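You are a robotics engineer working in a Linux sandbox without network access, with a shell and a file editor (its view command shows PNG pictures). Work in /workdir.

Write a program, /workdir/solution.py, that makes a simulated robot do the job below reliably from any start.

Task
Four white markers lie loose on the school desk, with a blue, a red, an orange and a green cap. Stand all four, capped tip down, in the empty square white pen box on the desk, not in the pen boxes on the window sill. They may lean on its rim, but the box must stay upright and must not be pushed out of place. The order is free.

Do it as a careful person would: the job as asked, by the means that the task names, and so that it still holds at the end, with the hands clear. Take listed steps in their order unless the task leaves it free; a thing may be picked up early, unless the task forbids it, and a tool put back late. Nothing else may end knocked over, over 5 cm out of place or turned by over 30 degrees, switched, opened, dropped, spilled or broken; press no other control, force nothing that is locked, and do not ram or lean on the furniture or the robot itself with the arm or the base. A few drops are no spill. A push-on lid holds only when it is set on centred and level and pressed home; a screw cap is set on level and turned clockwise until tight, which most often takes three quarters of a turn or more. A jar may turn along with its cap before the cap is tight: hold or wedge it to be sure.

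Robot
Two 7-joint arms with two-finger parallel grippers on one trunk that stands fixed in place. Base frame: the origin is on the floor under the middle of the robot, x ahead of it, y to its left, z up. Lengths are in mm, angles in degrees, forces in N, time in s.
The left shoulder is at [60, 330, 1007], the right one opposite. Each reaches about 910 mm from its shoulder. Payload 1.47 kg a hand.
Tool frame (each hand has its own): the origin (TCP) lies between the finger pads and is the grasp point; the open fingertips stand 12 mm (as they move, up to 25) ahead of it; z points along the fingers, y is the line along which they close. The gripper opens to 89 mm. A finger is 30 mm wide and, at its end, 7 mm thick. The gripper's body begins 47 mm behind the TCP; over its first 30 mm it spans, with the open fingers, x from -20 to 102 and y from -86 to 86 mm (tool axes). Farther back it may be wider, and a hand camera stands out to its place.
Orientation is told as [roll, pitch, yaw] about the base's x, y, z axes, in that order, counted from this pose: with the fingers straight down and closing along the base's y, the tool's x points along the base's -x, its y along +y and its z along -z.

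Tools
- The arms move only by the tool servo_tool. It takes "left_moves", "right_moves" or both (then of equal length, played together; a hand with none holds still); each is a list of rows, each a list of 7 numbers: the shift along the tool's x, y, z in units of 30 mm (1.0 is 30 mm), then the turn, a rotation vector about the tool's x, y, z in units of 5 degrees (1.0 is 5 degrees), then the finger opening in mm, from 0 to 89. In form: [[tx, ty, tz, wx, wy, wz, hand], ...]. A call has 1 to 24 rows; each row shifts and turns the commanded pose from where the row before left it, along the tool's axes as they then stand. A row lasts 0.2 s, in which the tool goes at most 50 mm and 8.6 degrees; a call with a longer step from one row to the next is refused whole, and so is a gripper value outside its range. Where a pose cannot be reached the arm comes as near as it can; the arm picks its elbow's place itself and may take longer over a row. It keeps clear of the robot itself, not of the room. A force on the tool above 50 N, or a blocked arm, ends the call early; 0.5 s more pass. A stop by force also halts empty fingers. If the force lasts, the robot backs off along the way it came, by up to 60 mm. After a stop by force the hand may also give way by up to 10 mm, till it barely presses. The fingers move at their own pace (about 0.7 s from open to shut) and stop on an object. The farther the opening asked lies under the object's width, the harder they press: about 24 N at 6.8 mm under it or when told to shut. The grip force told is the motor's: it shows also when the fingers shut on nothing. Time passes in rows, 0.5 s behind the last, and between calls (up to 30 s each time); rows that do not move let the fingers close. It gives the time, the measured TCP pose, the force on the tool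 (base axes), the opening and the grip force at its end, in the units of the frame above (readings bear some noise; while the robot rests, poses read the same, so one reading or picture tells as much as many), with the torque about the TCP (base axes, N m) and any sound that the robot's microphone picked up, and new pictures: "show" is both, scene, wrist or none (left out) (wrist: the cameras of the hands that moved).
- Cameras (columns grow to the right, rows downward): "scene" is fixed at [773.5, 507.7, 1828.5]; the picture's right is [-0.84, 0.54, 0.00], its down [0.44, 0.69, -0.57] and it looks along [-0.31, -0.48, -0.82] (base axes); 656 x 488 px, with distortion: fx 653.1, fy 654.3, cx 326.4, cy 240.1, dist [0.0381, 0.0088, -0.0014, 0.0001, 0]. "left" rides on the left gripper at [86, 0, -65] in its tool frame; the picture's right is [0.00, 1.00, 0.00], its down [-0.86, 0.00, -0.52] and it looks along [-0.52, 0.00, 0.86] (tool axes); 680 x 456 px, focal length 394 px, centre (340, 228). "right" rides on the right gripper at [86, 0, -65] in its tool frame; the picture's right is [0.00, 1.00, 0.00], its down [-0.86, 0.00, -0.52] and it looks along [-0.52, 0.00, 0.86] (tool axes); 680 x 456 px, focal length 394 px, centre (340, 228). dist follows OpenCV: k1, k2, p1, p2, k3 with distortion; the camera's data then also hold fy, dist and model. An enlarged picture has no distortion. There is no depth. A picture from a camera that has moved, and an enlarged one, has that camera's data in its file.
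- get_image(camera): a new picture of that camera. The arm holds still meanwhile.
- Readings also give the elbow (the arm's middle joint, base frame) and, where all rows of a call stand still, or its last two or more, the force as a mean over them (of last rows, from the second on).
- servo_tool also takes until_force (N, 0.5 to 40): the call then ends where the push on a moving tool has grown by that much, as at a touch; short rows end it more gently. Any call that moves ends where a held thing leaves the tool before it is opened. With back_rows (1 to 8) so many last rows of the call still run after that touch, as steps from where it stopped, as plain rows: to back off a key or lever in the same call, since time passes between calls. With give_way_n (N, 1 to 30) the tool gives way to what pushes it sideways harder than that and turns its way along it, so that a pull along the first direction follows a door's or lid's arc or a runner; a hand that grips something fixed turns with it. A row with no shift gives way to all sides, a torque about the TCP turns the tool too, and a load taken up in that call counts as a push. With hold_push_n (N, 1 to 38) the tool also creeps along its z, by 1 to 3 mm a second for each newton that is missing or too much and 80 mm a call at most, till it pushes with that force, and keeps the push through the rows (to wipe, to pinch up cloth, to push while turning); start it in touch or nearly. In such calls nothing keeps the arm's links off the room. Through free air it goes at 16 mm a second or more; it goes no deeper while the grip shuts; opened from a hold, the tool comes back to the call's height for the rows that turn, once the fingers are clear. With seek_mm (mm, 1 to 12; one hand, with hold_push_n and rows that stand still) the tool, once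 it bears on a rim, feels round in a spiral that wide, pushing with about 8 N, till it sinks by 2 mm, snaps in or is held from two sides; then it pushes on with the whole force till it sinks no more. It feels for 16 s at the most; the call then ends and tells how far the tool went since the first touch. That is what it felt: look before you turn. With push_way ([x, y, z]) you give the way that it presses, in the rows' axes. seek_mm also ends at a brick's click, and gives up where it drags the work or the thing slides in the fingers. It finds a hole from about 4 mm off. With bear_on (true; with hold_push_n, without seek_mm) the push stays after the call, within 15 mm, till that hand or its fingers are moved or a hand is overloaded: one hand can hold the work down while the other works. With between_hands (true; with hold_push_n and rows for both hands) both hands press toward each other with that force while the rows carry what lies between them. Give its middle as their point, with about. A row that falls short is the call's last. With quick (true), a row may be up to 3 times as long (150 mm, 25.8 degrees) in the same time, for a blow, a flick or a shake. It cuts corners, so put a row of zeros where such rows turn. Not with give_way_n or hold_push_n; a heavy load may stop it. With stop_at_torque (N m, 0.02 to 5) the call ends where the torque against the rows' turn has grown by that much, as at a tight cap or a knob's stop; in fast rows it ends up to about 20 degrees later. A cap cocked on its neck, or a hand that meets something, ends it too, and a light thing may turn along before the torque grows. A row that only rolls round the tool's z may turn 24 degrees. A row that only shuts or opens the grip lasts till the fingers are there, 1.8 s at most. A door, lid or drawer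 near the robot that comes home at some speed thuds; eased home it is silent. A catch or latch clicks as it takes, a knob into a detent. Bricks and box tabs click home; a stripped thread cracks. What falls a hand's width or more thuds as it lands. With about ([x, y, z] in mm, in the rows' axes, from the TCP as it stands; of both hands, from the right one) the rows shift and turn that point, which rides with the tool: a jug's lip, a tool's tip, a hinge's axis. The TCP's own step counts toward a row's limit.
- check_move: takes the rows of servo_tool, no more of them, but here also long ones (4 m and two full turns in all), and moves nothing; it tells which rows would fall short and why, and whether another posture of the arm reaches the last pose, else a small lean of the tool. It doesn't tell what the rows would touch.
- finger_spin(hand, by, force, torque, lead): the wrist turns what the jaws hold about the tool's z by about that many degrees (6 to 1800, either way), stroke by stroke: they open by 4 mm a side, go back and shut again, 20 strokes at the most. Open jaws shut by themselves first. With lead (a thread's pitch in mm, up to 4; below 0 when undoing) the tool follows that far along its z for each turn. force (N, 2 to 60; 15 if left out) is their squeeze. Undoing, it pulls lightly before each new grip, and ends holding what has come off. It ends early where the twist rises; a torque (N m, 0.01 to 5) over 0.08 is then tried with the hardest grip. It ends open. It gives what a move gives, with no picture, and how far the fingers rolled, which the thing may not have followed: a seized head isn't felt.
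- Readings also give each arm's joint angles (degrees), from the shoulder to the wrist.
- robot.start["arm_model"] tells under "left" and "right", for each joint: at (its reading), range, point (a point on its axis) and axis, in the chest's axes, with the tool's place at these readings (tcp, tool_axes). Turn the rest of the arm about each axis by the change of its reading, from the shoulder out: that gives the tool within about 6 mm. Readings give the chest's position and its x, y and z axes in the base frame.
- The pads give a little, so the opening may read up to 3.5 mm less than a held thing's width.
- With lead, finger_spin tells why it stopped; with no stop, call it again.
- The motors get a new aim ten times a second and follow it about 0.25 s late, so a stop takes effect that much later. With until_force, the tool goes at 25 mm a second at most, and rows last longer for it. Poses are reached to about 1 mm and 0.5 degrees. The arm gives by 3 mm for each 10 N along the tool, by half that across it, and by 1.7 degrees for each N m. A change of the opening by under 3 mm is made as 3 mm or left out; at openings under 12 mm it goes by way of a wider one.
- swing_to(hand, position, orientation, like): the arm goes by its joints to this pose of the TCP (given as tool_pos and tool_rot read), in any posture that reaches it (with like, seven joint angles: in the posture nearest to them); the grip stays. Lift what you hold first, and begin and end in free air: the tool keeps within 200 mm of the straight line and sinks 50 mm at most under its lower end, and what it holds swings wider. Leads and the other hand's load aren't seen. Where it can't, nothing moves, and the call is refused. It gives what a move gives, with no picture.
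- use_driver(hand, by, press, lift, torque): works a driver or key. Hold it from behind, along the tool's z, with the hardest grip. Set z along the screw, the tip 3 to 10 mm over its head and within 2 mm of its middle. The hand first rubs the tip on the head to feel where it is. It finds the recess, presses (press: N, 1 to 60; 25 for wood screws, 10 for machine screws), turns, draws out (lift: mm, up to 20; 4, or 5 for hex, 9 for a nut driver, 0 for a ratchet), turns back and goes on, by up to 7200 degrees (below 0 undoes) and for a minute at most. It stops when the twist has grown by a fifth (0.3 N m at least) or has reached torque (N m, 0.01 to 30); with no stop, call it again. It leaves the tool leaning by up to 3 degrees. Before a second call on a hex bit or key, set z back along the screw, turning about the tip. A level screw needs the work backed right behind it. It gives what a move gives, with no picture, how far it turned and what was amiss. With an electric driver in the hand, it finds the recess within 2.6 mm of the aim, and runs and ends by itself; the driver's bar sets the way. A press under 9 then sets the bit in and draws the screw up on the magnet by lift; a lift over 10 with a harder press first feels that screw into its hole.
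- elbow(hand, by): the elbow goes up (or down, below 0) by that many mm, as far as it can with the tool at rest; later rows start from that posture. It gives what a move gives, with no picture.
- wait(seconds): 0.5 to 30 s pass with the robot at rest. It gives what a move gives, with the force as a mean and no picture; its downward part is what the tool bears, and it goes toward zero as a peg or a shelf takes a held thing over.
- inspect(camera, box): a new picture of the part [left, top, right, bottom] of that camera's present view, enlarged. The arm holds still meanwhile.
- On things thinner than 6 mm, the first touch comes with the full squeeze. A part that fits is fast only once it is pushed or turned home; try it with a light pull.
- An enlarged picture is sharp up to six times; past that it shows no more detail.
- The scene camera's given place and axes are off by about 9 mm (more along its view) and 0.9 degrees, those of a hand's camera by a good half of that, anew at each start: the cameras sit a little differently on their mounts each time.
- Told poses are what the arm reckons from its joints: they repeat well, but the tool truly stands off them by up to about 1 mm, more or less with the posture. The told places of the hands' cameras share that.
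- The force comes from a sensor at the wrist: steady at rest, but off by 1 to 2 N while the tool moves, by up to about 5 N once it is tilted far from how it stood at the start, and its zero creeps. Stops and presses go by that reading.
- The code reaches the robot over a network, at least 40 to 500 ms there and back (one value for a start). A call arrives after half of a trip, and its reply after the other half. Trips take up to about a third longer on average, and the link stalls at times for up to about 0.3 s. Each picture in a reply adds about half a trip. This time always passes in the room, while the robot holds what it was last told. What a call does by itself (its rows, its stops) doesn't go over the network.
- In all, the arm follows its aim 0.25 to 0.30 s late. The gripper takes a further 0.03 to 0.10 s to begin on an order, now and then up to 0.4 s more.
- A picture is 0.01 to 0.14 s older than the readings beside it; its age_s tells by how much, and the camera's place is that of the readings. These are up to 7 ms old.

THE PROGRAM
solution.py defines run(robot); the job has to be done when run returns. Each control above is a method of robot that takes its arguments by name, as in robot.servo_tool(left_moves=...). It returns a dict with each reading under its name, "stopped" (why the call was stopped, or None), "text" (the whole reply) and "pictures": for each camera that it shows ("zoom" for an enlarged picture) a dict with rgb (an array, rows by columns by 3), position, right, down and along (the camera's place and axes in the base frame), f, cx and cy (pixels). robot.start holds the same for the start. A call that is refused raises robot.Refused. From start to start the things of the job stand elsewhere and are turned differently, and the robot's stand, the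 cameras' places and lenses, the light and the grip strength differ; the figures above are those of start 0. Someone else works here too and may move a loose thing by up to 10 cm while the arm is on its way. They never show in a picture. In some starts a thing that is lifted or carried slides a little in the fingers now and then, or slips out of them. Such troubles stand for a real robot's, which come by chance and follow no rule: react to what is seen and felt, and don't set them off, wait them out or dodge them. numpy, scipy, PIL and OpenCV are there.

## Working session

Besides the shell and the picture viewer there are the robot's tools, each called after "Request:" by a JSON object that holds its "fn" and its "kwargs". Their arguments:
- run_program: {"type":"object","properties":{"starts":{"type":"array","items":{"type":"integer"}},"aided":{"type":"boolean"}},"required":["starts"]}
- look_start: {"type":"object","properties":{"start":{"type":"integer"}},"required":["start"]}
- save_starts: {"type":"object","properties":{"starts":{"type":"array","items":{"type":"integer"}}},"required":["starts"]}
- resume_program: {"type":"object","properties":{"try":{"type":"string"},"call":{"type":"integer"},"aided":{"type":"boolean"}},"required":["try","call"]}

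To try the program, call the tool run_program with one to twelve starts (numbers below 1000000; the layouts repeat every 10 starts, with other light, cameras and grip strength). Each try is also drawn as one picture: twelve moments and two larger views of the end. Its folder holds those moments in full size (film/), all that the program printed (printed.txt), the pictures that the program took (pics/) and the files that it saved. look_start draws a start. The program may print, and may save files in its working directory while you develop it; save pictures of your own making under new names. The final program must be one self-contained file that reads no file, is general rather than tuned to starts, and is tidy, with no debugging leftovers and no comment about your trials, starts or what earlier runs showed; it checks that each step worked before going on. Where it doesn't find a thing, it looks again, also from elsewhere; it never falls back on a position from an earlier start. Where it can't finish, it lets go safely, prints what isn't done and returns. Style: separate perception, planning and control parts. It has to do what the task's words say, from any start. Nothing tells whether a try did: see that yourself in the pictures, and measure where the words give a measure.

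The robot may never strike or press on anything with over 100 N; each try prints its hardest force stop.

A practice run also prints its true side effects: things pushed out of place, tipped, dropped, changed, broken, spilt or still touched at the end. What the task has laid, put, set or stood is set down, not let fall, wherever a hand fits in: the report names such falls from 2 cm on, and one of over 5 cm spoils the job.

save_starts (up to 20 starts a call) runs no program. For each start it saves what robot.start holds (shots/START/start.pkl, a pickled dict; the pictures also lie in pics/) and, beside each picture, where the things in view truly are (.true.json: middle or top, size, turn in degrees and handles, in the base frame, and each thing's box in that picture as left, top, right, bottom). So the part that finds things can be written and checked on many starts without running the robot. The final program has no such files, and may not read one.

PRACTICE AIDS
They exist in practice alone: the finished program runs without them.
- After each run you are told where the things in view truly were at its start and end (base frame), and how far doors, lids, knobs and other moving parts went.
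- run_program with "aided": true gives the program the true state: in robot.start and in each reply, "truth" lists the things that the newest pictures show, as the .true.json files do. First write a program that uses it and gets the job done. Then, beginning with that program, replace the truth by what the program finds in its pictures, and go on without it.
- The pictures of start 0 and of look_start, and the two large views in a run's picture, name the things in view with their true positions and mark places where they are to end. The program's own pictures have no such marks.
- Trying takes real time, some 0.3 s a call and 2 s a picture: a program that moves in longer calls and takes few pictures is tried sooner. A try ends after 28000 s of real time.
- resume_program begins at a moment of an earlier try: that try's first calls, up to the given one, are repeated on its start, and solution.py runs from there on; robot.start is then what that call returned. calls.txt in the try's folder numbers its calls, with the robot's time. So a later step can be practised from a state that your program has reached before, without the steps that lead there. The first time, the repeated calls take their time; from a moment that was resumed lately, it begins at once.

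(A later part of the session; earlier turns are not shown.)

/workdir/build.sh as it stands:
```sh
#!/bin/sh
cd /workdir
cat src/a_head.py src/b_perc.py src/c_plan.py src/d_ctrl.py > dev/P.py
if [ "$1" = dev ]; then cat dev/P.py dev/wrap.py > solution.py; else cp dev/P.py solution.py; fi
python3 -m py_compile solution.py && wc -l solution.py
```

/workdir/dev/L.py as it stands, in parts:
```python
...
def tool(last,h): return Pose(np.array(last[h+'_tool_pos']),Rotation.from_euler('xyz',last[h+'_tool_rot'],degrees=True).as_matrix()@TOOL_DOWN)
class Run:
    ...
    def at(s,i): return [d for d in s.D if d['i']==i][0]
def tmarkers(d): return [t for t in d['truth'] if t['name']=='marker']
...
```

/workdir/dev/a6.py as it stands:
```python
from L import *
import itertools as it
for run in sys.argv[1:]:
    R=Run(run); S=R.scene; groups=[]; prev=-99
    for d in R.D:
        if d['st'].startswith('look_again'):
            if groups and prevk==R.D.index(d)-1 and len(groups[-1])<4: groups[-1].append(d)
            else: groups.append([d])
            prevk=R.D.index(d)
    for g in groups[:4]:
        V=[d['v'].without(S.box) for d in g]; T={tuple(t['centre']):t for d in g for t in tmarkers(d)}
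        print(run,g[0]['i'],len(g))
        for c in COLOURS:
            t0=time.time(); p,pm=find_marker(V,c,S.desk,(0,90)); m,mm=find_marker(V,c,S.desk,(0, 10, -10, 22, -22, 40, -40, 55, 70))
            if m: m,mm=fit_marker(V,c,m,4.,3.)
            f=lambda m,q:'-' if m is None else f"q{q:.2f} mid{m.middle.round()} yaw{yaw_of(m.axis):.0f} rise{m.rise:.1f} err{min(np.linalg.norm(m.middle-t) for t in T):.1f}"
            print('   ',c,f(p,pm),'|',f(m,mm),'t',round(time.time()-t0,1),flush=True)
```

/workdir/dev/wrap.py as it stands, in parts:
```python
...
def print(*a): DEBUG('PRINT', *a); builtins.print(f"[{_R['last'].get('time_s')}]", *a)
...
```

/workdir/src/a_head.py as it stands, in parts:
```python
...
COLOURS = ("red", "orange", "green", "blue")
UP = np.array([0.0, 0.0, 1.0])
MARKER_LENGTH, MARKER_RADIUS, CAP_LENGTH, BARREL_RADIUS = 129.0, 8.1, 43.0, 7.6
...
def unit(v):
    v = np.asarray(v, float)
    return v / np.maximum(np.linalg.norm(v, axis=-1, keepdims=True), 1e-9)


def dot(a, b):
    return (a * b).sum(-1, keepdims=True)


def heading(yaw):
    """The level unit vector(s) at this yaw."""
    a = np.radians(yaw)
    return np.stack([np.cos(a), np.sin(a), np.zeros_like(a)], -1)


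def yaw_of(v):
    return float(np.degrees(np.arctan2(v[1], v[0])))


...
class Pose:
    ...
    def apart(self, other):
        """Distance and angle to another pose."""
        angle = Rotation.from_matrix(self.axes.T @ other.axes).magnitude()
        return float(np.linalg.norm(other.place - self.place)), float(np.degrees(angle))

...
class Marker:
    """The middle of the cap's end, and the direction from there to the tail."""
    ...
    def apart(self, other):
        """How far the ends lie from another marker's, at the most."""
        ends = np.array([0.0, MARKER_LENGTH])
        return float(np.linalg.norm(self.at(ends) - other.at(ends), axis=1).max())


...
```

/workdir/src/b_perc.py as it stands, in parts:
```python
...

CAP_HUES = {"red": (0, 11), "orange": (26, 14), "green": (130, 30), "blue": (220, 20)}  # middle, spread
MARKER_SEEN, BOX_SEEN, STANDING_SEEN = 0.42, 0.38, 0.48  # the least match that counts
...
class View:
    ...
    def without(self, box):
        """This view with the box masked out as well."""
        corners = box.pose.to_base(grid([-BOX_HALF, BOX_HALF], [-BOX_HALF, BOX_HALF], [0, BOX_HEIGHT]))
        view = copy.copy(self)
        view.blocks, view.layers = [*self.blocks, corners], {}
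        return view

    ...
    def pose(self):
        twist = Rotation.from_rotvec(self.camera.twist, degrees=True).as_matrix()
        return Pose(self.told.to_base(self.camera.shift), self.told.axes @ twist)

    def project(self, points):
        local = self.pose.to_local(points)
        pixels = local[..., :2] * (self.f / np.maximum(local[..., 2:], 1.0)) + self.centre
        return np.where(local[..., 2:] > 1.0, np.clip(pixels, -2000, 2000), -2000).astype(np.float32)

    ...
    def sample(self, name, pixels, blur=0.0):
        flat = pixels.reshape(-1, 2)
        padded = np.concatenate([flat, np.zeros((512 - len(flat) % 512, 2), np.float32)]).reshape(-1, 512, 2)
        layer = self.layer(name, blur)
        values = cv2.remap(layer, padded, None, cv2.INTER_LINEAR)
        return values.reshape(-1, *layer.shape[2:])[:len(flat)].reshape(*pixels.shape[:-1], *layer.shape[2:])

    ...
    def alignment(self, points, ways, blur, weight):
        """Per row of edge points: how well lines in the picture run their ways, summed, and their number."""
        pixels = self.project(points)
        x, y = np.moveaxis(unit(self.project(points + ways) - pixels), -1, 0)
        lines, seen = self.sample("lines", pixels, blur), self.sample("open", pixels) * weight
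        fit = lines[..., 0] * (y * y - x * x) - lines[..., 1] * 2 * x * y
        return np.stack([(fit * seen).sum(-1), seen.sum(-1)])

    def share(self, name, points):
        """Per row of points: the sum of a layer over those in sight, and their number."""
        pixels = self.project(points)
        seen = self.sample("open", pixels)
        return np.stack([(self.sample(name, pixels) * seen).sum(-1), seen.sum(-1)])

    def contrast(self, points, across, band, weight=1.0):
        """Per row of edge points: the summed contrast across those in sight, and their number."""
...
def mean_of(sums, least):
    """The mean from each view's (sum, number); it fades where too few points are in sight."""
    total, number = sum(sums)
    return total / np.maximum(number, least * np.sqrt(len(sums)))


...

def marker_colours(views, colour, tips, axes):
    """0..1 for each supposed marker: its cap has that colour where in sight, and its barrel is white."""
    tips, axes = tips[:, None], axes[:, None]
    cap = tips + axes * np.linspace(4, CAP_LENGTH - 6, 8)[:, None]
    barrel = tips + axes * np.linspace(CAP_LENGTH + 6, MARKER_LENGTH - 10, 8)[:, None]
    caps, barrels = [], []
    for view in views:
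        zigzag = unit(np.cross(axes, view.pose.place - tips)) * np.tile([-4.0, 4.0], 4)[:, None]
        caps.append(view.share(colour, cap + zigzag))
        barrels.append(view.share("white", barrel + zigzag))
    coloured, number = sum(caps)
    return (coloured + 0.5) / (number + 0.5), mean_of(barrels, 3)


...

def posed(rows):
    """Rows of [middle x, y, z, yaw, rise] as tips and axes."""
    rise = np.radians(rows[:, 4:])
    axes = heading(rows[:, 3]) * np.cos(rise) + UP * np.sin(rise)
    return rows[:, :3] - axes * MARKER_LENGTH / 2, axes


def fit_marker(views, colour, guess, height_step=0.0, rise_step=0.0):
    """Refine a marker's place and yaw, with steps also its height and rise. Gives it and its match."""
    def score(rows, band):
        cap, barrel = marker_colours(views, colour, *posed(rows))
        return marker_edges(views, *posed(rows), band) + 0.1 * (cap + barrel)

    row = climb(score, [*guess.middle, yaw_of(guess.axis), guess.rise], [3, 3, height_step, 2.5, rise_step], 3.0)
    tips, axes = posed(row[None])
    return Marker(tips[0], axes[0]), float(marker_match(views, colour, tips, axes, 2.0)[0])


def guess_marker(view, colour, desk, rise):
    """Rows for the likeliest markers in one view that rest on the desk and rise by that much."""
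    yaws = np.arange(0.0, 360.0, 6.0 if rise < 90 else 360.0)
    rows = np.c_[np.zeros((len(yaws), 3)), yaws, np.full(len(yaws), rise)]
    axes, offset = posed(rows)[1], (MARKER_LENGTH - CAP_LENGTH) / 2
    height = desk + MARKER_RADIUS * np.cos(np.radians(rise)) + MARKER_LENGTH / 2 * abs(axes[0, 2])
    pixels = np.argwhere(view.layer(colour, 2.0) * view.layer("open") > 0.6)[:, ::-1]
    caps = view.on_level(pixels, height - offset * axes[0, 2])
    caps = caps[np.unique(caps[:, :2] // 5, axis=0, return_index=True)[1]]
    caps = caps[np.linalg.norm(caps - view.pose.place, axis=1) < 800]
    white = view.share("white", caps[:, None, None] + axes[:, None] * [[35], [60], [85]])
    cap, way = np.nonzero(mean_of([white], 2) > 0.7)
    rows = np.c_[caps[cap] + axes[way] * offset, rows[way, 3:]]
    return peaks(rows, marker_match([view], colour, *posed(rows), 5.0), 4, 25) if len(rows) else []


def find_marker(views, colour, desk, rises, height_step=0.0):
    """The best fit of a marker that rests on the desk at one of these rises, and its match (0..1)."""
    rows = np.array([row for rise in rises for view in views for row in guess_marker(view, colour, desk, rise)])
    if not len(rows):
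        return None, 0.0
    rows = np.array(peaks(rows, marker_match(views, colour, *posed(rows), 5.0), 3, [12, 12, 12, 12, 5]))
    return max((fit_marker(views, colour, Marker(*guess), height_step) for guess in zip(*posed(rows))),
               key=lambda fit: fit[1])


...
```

View /workdir/dev/m.png

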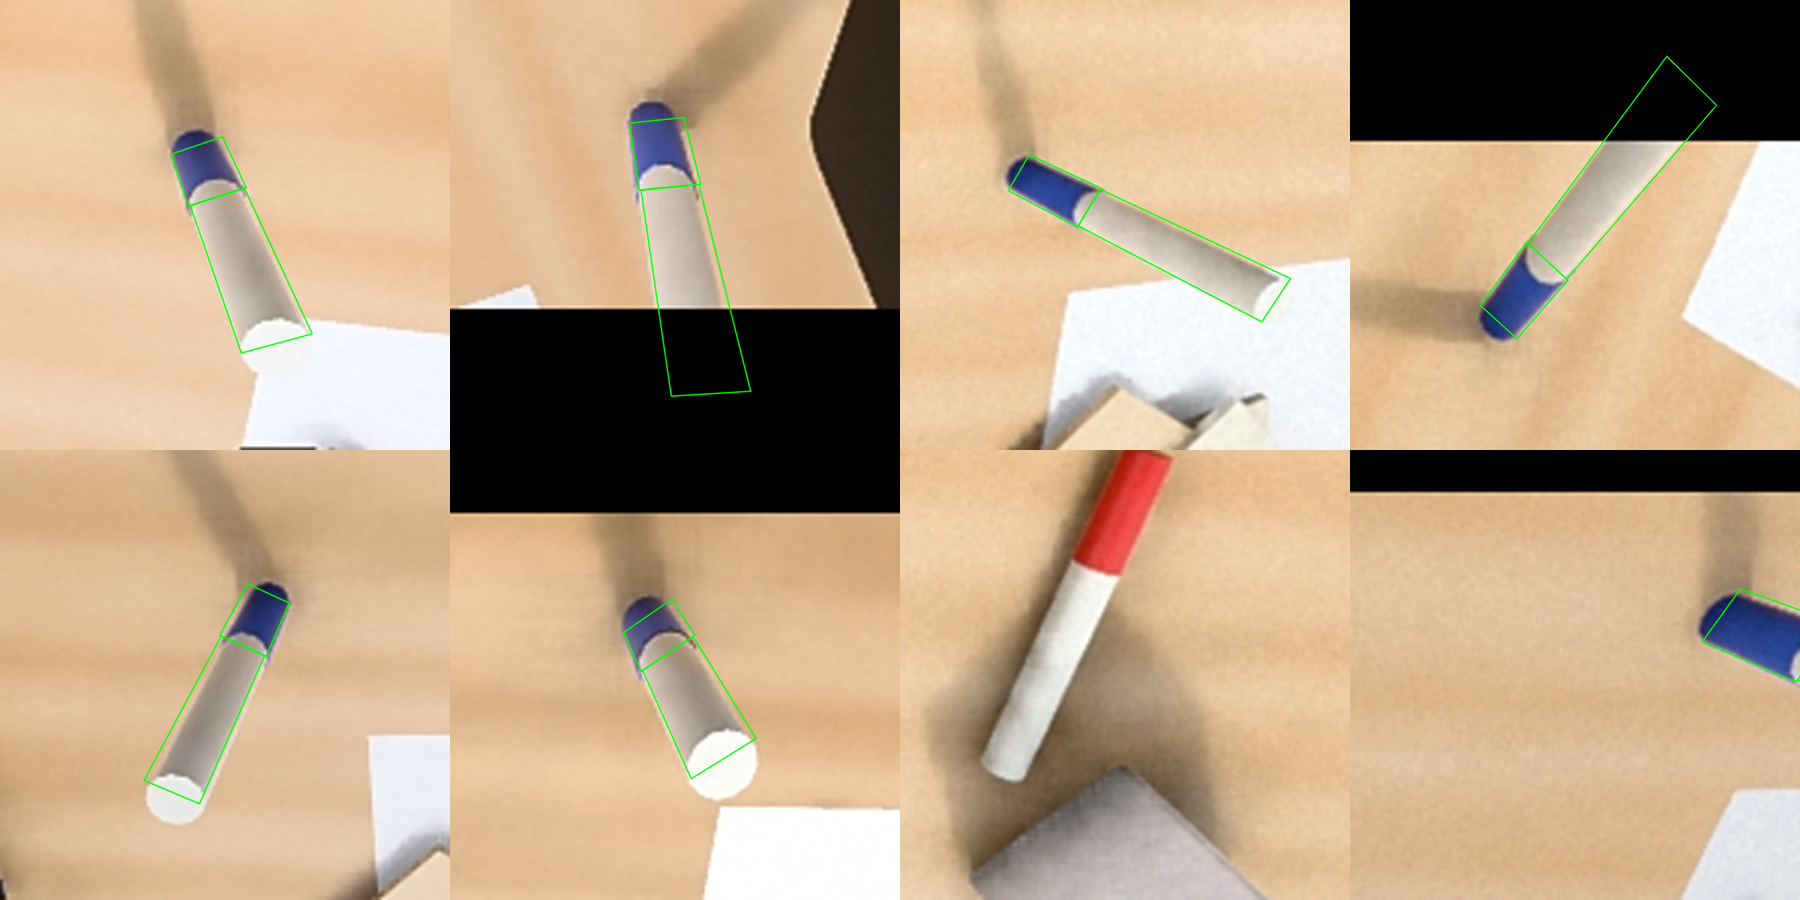

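```bash
cd /workdir; cat > dev/sub.py <<'EOF'
def sub(p,pairs):
    p='/workdir/'+p; s=open(p).read()
    for a,b in pairs:
        if isinstance(a,tuple):
            i=s.index(a[0]); j=s.index(a[1],i) if a[1] else len(s); s=s[:i]+b+s[j:]
        else:
            assert s.count(a)==1,(p,a,s.count(a)); s=s.replace(a,b)
    open(p,'w').write(s)
EOF
cd dev; python3 - <<'EOF'
from sub import sub
sub('src/b_perc.py',[
('"blue": (220, 20)','"blue": (228, 28)'),
(('def marker_colours','def posed'),'''def facing(view, tips, axes):
    """The directions across each marker that point toward the camera and sideways."""
    side = unit(np.cross(axes, view.pose.place - tips))
    return np.cross(side, axes), side


def marker_colours(views, colour, tips, axes):
    """0..1 for each supposed marker: its cap has that colour where in sight, and its barrel is white."""
    tips, axes = tips[:, None], axes[:, None]
    cap = tips + axes * np.linspace(4, CAP_LENGTH - 6, 8)[:, None]
    barrel = tips + axes * np.linspace(CAP_LENGTH + 6, MARKER_LENGTH - 10, 8)[:, None]
    caps, barrels = [], []
    for view in views:
        near, side = facing(view, tips, axes)
        zigzag = near * 7.0 + side * np.tile([-3.5, 3.5], 4)[:, None]
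        caps.append(view.share(colour, cap + zigzag))
        barrels.append(view.share("white", barrel + zigzag))
    coloured, number = sum(caps)
    return (coloured + 0.5) / (number + 0.5), mean_of(barrels, 3)


def outline(view, tips, axes):
    """Each marker's two sides and its cross borders, as points and the directions across and along."""
    tips, axes = tips[:, None], axes[:, None]
    stations = np.linspace(4, MARKER_LENGTH - 4, 14)[:, None]
    spine, radius = tips + axes * stations, np.where(stations < CAP_LENGTH, MARKER_RADIUS, BARREL_RADIUS)
    (near, side), to_eye = facing(view, tips, axes), view.pose.place - tips
    graze, ahead = np.minimum(MARKER_RADIUS / dot(to_eye, near), 0.9), dot(to_eye, axes)
    parts = [(spine + out * radius, out, axes)
             for out in (near * graze + sign * side * np.sqrt(1 - graze ** 2) for sign in (-1, 1))]
    arc = np.radians([-36, -18, 0, 18, 36])[:, None]
    rims = np.concatenate([face * near * np.cos(arc) + side * np.sin(arc)
                           for face in (np.sign(ahead), 1, np.sign(MARKER_LENGTH - ahead))], 1)
    borders = tips + axes * np.repeat([0, CAP_LENGTH, MARKER_LENGTH], len(arc))[:, None]
    parts.append((borders + rims * MARKER_RADIUS, axes, np.cross(axes, rims)))
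    return [np.broadcast_arrays(*part) for part in parts]


def marker_edges(views, tips, axes, band):
    """0..1 for each supposed marker: the contrast along its outline and the cap's border."""
    sums = []
    for view in views:
        points, across, _ = (np.concatenate(column, 1) for column in zip(*outline(view, tips, axes)))
        sums.append(view.contrast(points, across, band))
    return mean_of(sums, 20)


def rough_match(views, colour, tips, axes):
    """0..1 for each supposed marker, forgiving of a few mm."""
    cap, barrel = marker_colours(views, colour, tips, axes)
    return cap * barrel * marker_edges(views, tips, axes, 5.0)


def marker_match(views, colour, marker):
    """0..1: the marker's colours are there, and so are lines along all parts of its outline."""
    tips, axes = marker.tip[None], marker.axis[None]
    sums = [[view.alignment(points, along, 1.0, 1.0) for points, _, along in outline(view, tips, axes)]
            for view in views]
    lines = np.prod([mean_of(part, 4).clip(0.01) for part in zip(*sums)]) ** (1 / 3)
    return float(lines * np.prod(marker_colours(views, colour, tips, axes)))


'''),
('''    tips, axes = posed(row[None])
    return Marker(tips[0], axes[0]), float(marker_match(views, colour, tips, axes, 2.0)[0])''','''    marker = Marker(*(column[0] for column in posed(row[None])))
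    return marker, marker_match(views, colour, marker)'''),
('marker_match([view], colour, *posed(rows), 5.0)','rough_match([view], colour, *posed(rows))'),
('marker_match(views, colour, *posed(rows), 5.0)','rough_match(views, colour, *posed(rows))'),
])
EOF
../build.sh dev; python3 a6.py 008_start14 008_start8 008_start5 | cut -c1-140; cat > a1.py <<'EOF'
from L import *
for run in sys.argv[1:]:
  R=Run(run); out=[]; S=R.scene
  V=[d['v'] for d in R.D if d['i']==0 or d['st'].startswith('look_round')]
  print(run,'survey',[round(fit_marker(V[:6],c,m,4.)[1],2) for c,m in S.loose.items()],[round(fit_marker(V,c,m,4.)[1],2) for c,m in S.loose.items()],round(S.desk,1))
  for d in R.D:
    if 'seen_near' in d['st'] or 'close_up' in d['st']:
        v=d['v']; tl=tool(d['last'],d['cam'])
        T=tmarkers(d)
        if not T: continue
        t=min(T,key=lambda t:np.linalg.norm(np.array(t['centre'])[:2]-tl.place[:2]+40*heading(yaw_of(-tl.axes[:,0]))[:2]))
        ax=-tl.axes[:,0]*[1,1,0]; g=Marker(np.array(t['centre'])-unit(ax)*64.5,unit(ax))
        res=[(c,)+fit_marker([v],c,g) for c in COLOURS]; c,m,q=max(res,key=lambda r:r[2])
        out.append(('H' if tl.place[2]>850 else 'N' if tl.place[2]>760 else 'C')+f"{q:.2f}/{m.apart(g):.0f}")
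  print('    ',' '.join(out),flush=True)
EOF
python3 a1.py $(cd ../runs; ls -d 008_*)
```

```text
1490 solution.py
008_start14 64 4
    red q0.70 mid[598. -23. 729.] yaw-11 rise0.0 err1.5 | q0.71 mid[598. -23. 729.] yaw-11 rise-1.5 err1.7 t 1.3
    orange q0.13 mid[464. 354. 729.] yaw110 rise0.0 err250.4 | q0.04 mid[355.  37. 753.] yaw-47 rise1.0 err252.3 t 4.2
    green q0.69 mid[ 561. -139.  729.] yaw20 rise0.0 err3.2 | q0.69 mid[ 560. -139.  730.] yaw20 rise0.6 err3.7 t 0.8
    blue q0.68 mid[587. 137. 729.] yaw87 rise0.0 err1.2 | q0.68 mid[587. 137. 729.] yaw87 rise-1.6 err1.3 t 0.8
008_start14 96 4
    red q0.70 mid[599. -23. 729.] yaw-11 rise0.0 err1.5 | q0.70 mid[599. -23. 729.] yaw-11 rise-1.5 err1.7 t 1.2
    orange q0.15 mid[463. 353. 729.] yaw114 rise0.0 err221.1 | q0.06 mid[350.  42. 730.] yaw-54 rise1.9 err256.5 t 4.2
    green q0.67 mid[ 560. -140.  729.] yaw20 rise0.0 err2.8 | q0.68 mid[ 560. -139.  730.] yaw20 rise1.6 err4.0 t 0.8
    blue q0.32 mid[591. 182. 785.] yaw0 rise90.0 err2.2 | q0.18 mid[592. 185. 785.] yaw66 rise81.8 err4.3 t 0.9
008_start14 108 4
    red q0.69 mid[599. -23. 729.] yaw-11 rise0.0 err1.2 | q0.69 mid[599. -23. 729.] yaw-11 rise-0.1 err1.2 t 2.1
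    orange q0.08 mid[446. 437. 729.] yaw-63 rise0.0 err298.6 | q0.10 mid[470. 381. 763.] yaw126 rise19.6 err234.6 t 3.0
    green q0.71 mid[ 560. -141.  729.] yaw20 rise0.0 err1.8 | q0.71 mid[ 560. -141.  729.] yaw20 rise-0.4 err2.0 t 0.8
    blue q0.16 mid[724. 471. 729.] yaw-4 rise0.0 err324.4 | q0.10 mid[658. 518. 740.] yaw116 rise-2.0 err346.5 t 1.1
008_start14 139 4
    red q0.72 mid[599. -23. 729.] yaw-11 rise0.0 err1.6 | q0.73 mid[599. -23. 729.] yaw-11 rise-1.1 err1.6 t 1.3
    orange q0.04 mid[452. 338. 729.] yaw35 rise0.0 err215.9 | q0.05 mid[364.  42. 748.] yaw-70 rise-29.2 err243.8 t 4.3
    green q0.72 mid[ 625. -136.  729.] yaw3 rise0.0 err2.1 | q0.72 mid[ 625. -135.  730.] yaw3 rise-1.4 err2.5 t 0.9
    blue q0.31 mid[592. 182. 785.] yaw0 rise90.0 err2.4 | q0.17 mid[593. 185. 785.] yaw67 rise81.8 err4.5 t 0.9
008_start8 67 4
    red q0.65 mid[583.  87. 728.] yaw-11 rise0.0 err3.1 | q0.65 mid[583.  87. 728.] yaw-11 rise-2.9 err3.0 t 1.4
    orange q0.18 mid[442. 375. 728.] yaw104 rise0.0 err212.2 | q0.08 mid[ 847. -350.  734.] yaw-9 rise-4.6 err425.8 t 2.8
    green q0.70 mid[510. -93. 728.] yaw20 rise0.0 err0.9 | q0.71 mid[510. -93. 727.] yaw20 rise1.6 err1.1 t 0.9
    blue q0.66 mid[535. 184. 728.] yaw87 rise0.0 err2.3 | q0.67 mid[535. 183. 727.] yaw87 rise-2.6 err2.5 t 0.9
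008_start8 150 4
    red q0.68 mid[584.  88. 728.] yaw-11 rise0.0 err2.4 | q0.68 mid[584.  88. 727.] yaw-11 rise-1.6 err2.6 t 1.5
    orange q0.10 mid[ 857. -356.  728.] yaw-5 rise0.0 err413.6 | q0.14 mid[ 868. -359.  726.] yaw5 rise11.1 err422.3 t 2.9
    green - | - t 0.1
    blue - | - t 0.1
008_start8 162 4
    red q0.68 mid[584.  88. 728.] yaw-11 rise0.0 err2.3 | q0.69 mid[584.  88. 726.] yaw-11 rise-1.4 err2.9 t 1.6
    orange q0.09 mid[ 863. -357.  728.] yaw-5 rise0.0 err417.6 | q0.08 mid[450. 307. 780.] yaw-93 rise53.1 err260.0 t 2.7
    green - | - t 0.1
    blue - | - t 0.1
008_start8 174 4
    red q0.68 mid[584.  87. 728.] yaw-11 rise0.0 err2.6 | q0.69 mid[584.  88. 727.] yaw-11 rise-1.6 err2.6 t 1.4
    orange q0.08 mid[ 856. -356.  728.] yaw-6 rise0.0 err413.4 | q0.08 mid[ 840. -338.  743.] yaw-10 rise-3.3 err388.2 t 2.7
    green - | - t 0.1
    blue - | - t 0.1
008_start5 66 4
    red q0.02 mid[486. 276. 728.] yaw-5 rise0.0 err202.3 | q0.02 mid[432. 271. 764.] yaw-18 rise53.1 err247.7 t 1.2
    orange q0.74 mid[606. -66. 728.] yaw-12 rise0.0 err0.9 | q0.74 mid[606. -66. 727.] yaw-13 rise-1.0 err1.1 t 4.2
    green q0.73 mid[ 609. -191.  728.] yaw19 rise0.0 err1.2 | q0.73 mid[ 609. -192.  726.] yaw19 rise-0.4 err1.8 t 0.8
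    blue q0.74 mid[646. 154. 728.] yaw87 rise0.0 err1.8 | q0.74 mid[646. 154. 728.] yaw87 rise-1.4 err1.9 t 0.9
008_start0 survey [0.73, 0.74, 0.71, 0.74] [0.73, 0.73, 0.7, 0.74] 719.1
     H0.73/1 N0.68/1 C0.63/2 H0.76/1 N0.69/1 C0.57/1 H0.74/2 N0.72/2 C0.65/2 H0.76/2 N0.74/2 C0.64/2
008_start1 survey [0.71, 0.72, 0.72, 0.7] [0.71, 0.71, 0.7, 0.71] 719.1
     H0.00/11 N0.69/3 C0.63/2 H0.72/0 N0.67/0 C0.65/1 H0.75/1 N0.70/1 C0.59/1 H0.75/1 N0.64/2 C0.63/1
008_start14 survey [0.69, 0.69, 0.71, 0.66] [0.69, 0.69, 0.71, 0.66] 720.7
     H0.75/4 N0.70/4 C0.69/4 H0.71/2 N0.73/7 H0.72/1 N0.66/2 C0.62/2 H0.74/4 N0.63/5 C0.66/5 H0.72/3 N0.65/4 C0.56/5
008_start2 survey [0.73, 0.74, 0.72, 0.71] [0.72, 0.73, 0.7, 0.68] 720.4
     H0.01/19 N0.77/3 C0.76/2 H0.76/3 N0.78/3 C0.75/2 H0.78/3 N0.72/2 C0.72/3 H0.78/4 N0.73/3 C0.70/2
008_start3 survey [0.71, 0.73, 0.68, 0.73] [0.71, 0.73, 0.68, 0.71] 720.5
     H0.01/20 N0.72/3 C0.52/2 H0.72/1 N0.73/1 C0.77/1 H0.79/1 N0.78/1 C0.77/1 H0.78/2 N0.76/2 C0.74/2
008_start5 survey [0.71, 0.71, 0.72, 0.72] [0.71, 0.71, 0.71, 0.71] 719.6
     H0.67/1 N0.64/1 C0.59/1 H0.70/2 N0.61/3 H0.77/0 N0.69/0 C0.67/0 H0.72/2 N0.66/3 C0.63/3 H0.75/1 N0.68/1 C0.67/2
008_start6 survey [0.67, 0.69, 0.7, 0.66] [0.67, 0.68, 0.68, 0.65] 719.9
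     H0.73/1 N0.67/1 C0.48/1 H0.76/1 N0.70/1 C0.66/2 H0.78/1 N0.69/1 C0.66/1 H0.72/3 N0.57/3 C0.56/2
008_start7 survey [0.7, 0.72, 0.66, 0.7] [0.69, 0.71, 0.65, 0.67] 719.2
     H0.73/1 N0.75/1 C0.65/2 H0.78/2 N0.74/3 C0.71/3 H0.76/2 N0.74/1 C0.69/1 H0.76/2 N0.72/2 C0.72/3
008_start8 survey [0.71, 0.73, 0.72, 0.73] [0.68, 0.71, 0.69, 0.7] 720.4
     H0.67/2 N0.63/1 C0.43/2 H0.63/2 N0.51/5 H0.74/1 N0.64/2 C0.62/2 H0.01/16 N0.65/2 C0.49/3
008_start9 survey [0.69, 0.74, 0.68, 0.68] [0.68, 0.73, 0.66, 0.67] 720.7
     H0.79/2 N0.74/1 C0.52/2 H0.73/2 N0.67/2 C0.64/2 H0.60/2 N0.62/2 C0.65/3 H0.76/2 N0.62/2 C0.55/3
```

```bash
cd /workdir/dev; cat > a7.py <<'EOF'
from L import *
R=Run('008_start14'); S=R.scene; ims=[]
ds=[d for d in R.D if 96<=d['i']<=118 and d['st'].startswith('look_again')]
m=Marker(np.array([591.,182,720.7]),UP)
for d in ds:
    v=d['v'].without(S.box); cap,bar=marker_colours([v],'blue',m.tip[None],m.axis[None]); e=marker_edges([v],m.tip[None],m.axis[None],2.)
    al=[v.alignment(p,a,1.,1.)[:,0] for p,_,a in P.outline(v,m.tip[None],m.axis[None])]
    near,side=P.facing(v,m.tip,m.axis); px=v.project(m.at(np.array([10.,25,80]))+near*7); col=v.sample('colour',px,.8); hsv=cv2.cvtColor(col[None],cv2.COLOR_RGB2HSV)[0]
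    print(d['i'],cap.round(2),bar.round(2),e.round(2),[round(a[0]/max(a[1],1),2) for a in al],hsv.round(2).tolist(),v.camera.white)
EOF
python3 a7.py | sed 's/np.float[0-9]*//g; s/\([0-9]\.[0-9][0-9]\)[0-9]*/\1/g'
```

```text
96 [0.2] [0.98] [0.41] [(0.34), (0.64), (0.4)] [[235.94, 0.56, 96.30], [237.27, 0.46, 109.09], [37.02, 0.18, 178.13]] [0.98 0.99  1.02 ]
98 [0.3] [1.] [0.56] [(0.5), (0.71), (0.61)] [[233.63, 0.49, 123.19], [230.80, 0.54, 141.10], [36.68, 0.14, 203.16]] [0.98 0.99  1.02 ]
102 [0.93] [1.] [0.51] [(0.65), (0.6), (0.46)] [[225.47, 0.75, 118.30], [224.36, 0.70, 147.75], [33.06, 0.17, 203.85]] [0.98 0.99 1.01  ]
104 [0.93] [1.] [0.6] [(0.73), (0.58), (0.58)] [[225.63, 0.68, 123.37], [225.35, 0.68, 138.77], [31.20, 0.15, 202.44]] [0.98 0.99 1.01  ]
108 [0.69] [0.95] [0.48] [(0.63), (0.57), (0.36)] [[231.49, 0.66, 80.25], [228.72, 0.66, 98.27], [35.75, 0.18, 160.86]] [0.98 0.99  1.02 ]
110 [0.06] [0.84] [0.41] [(0.21), (0.54), (0.45)] [[250.08, 0.41, 80.22], [243.69, 0.37, 102.08], [33.36, 0.23, 166.77]] [0.98 0.99  1.02 ]
114 [1.] [0.] [0.] [(0.0), (0.0), (0.0)] [[0.0, 0.0, 0.0], [0.0, 0.0, 0.0], [0.0, 0.0, 0.0]] [0.98 0.99 1.01  ]
116 [1.] [0.11] [0.74] [(0.59), (0.62), (0.74)] [[224.72, 0.74, 116.47], [224.02, 0.72, 129.42], [0.0, 0.0, 0.0]] [0.98 0.99 1.01  ]
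```

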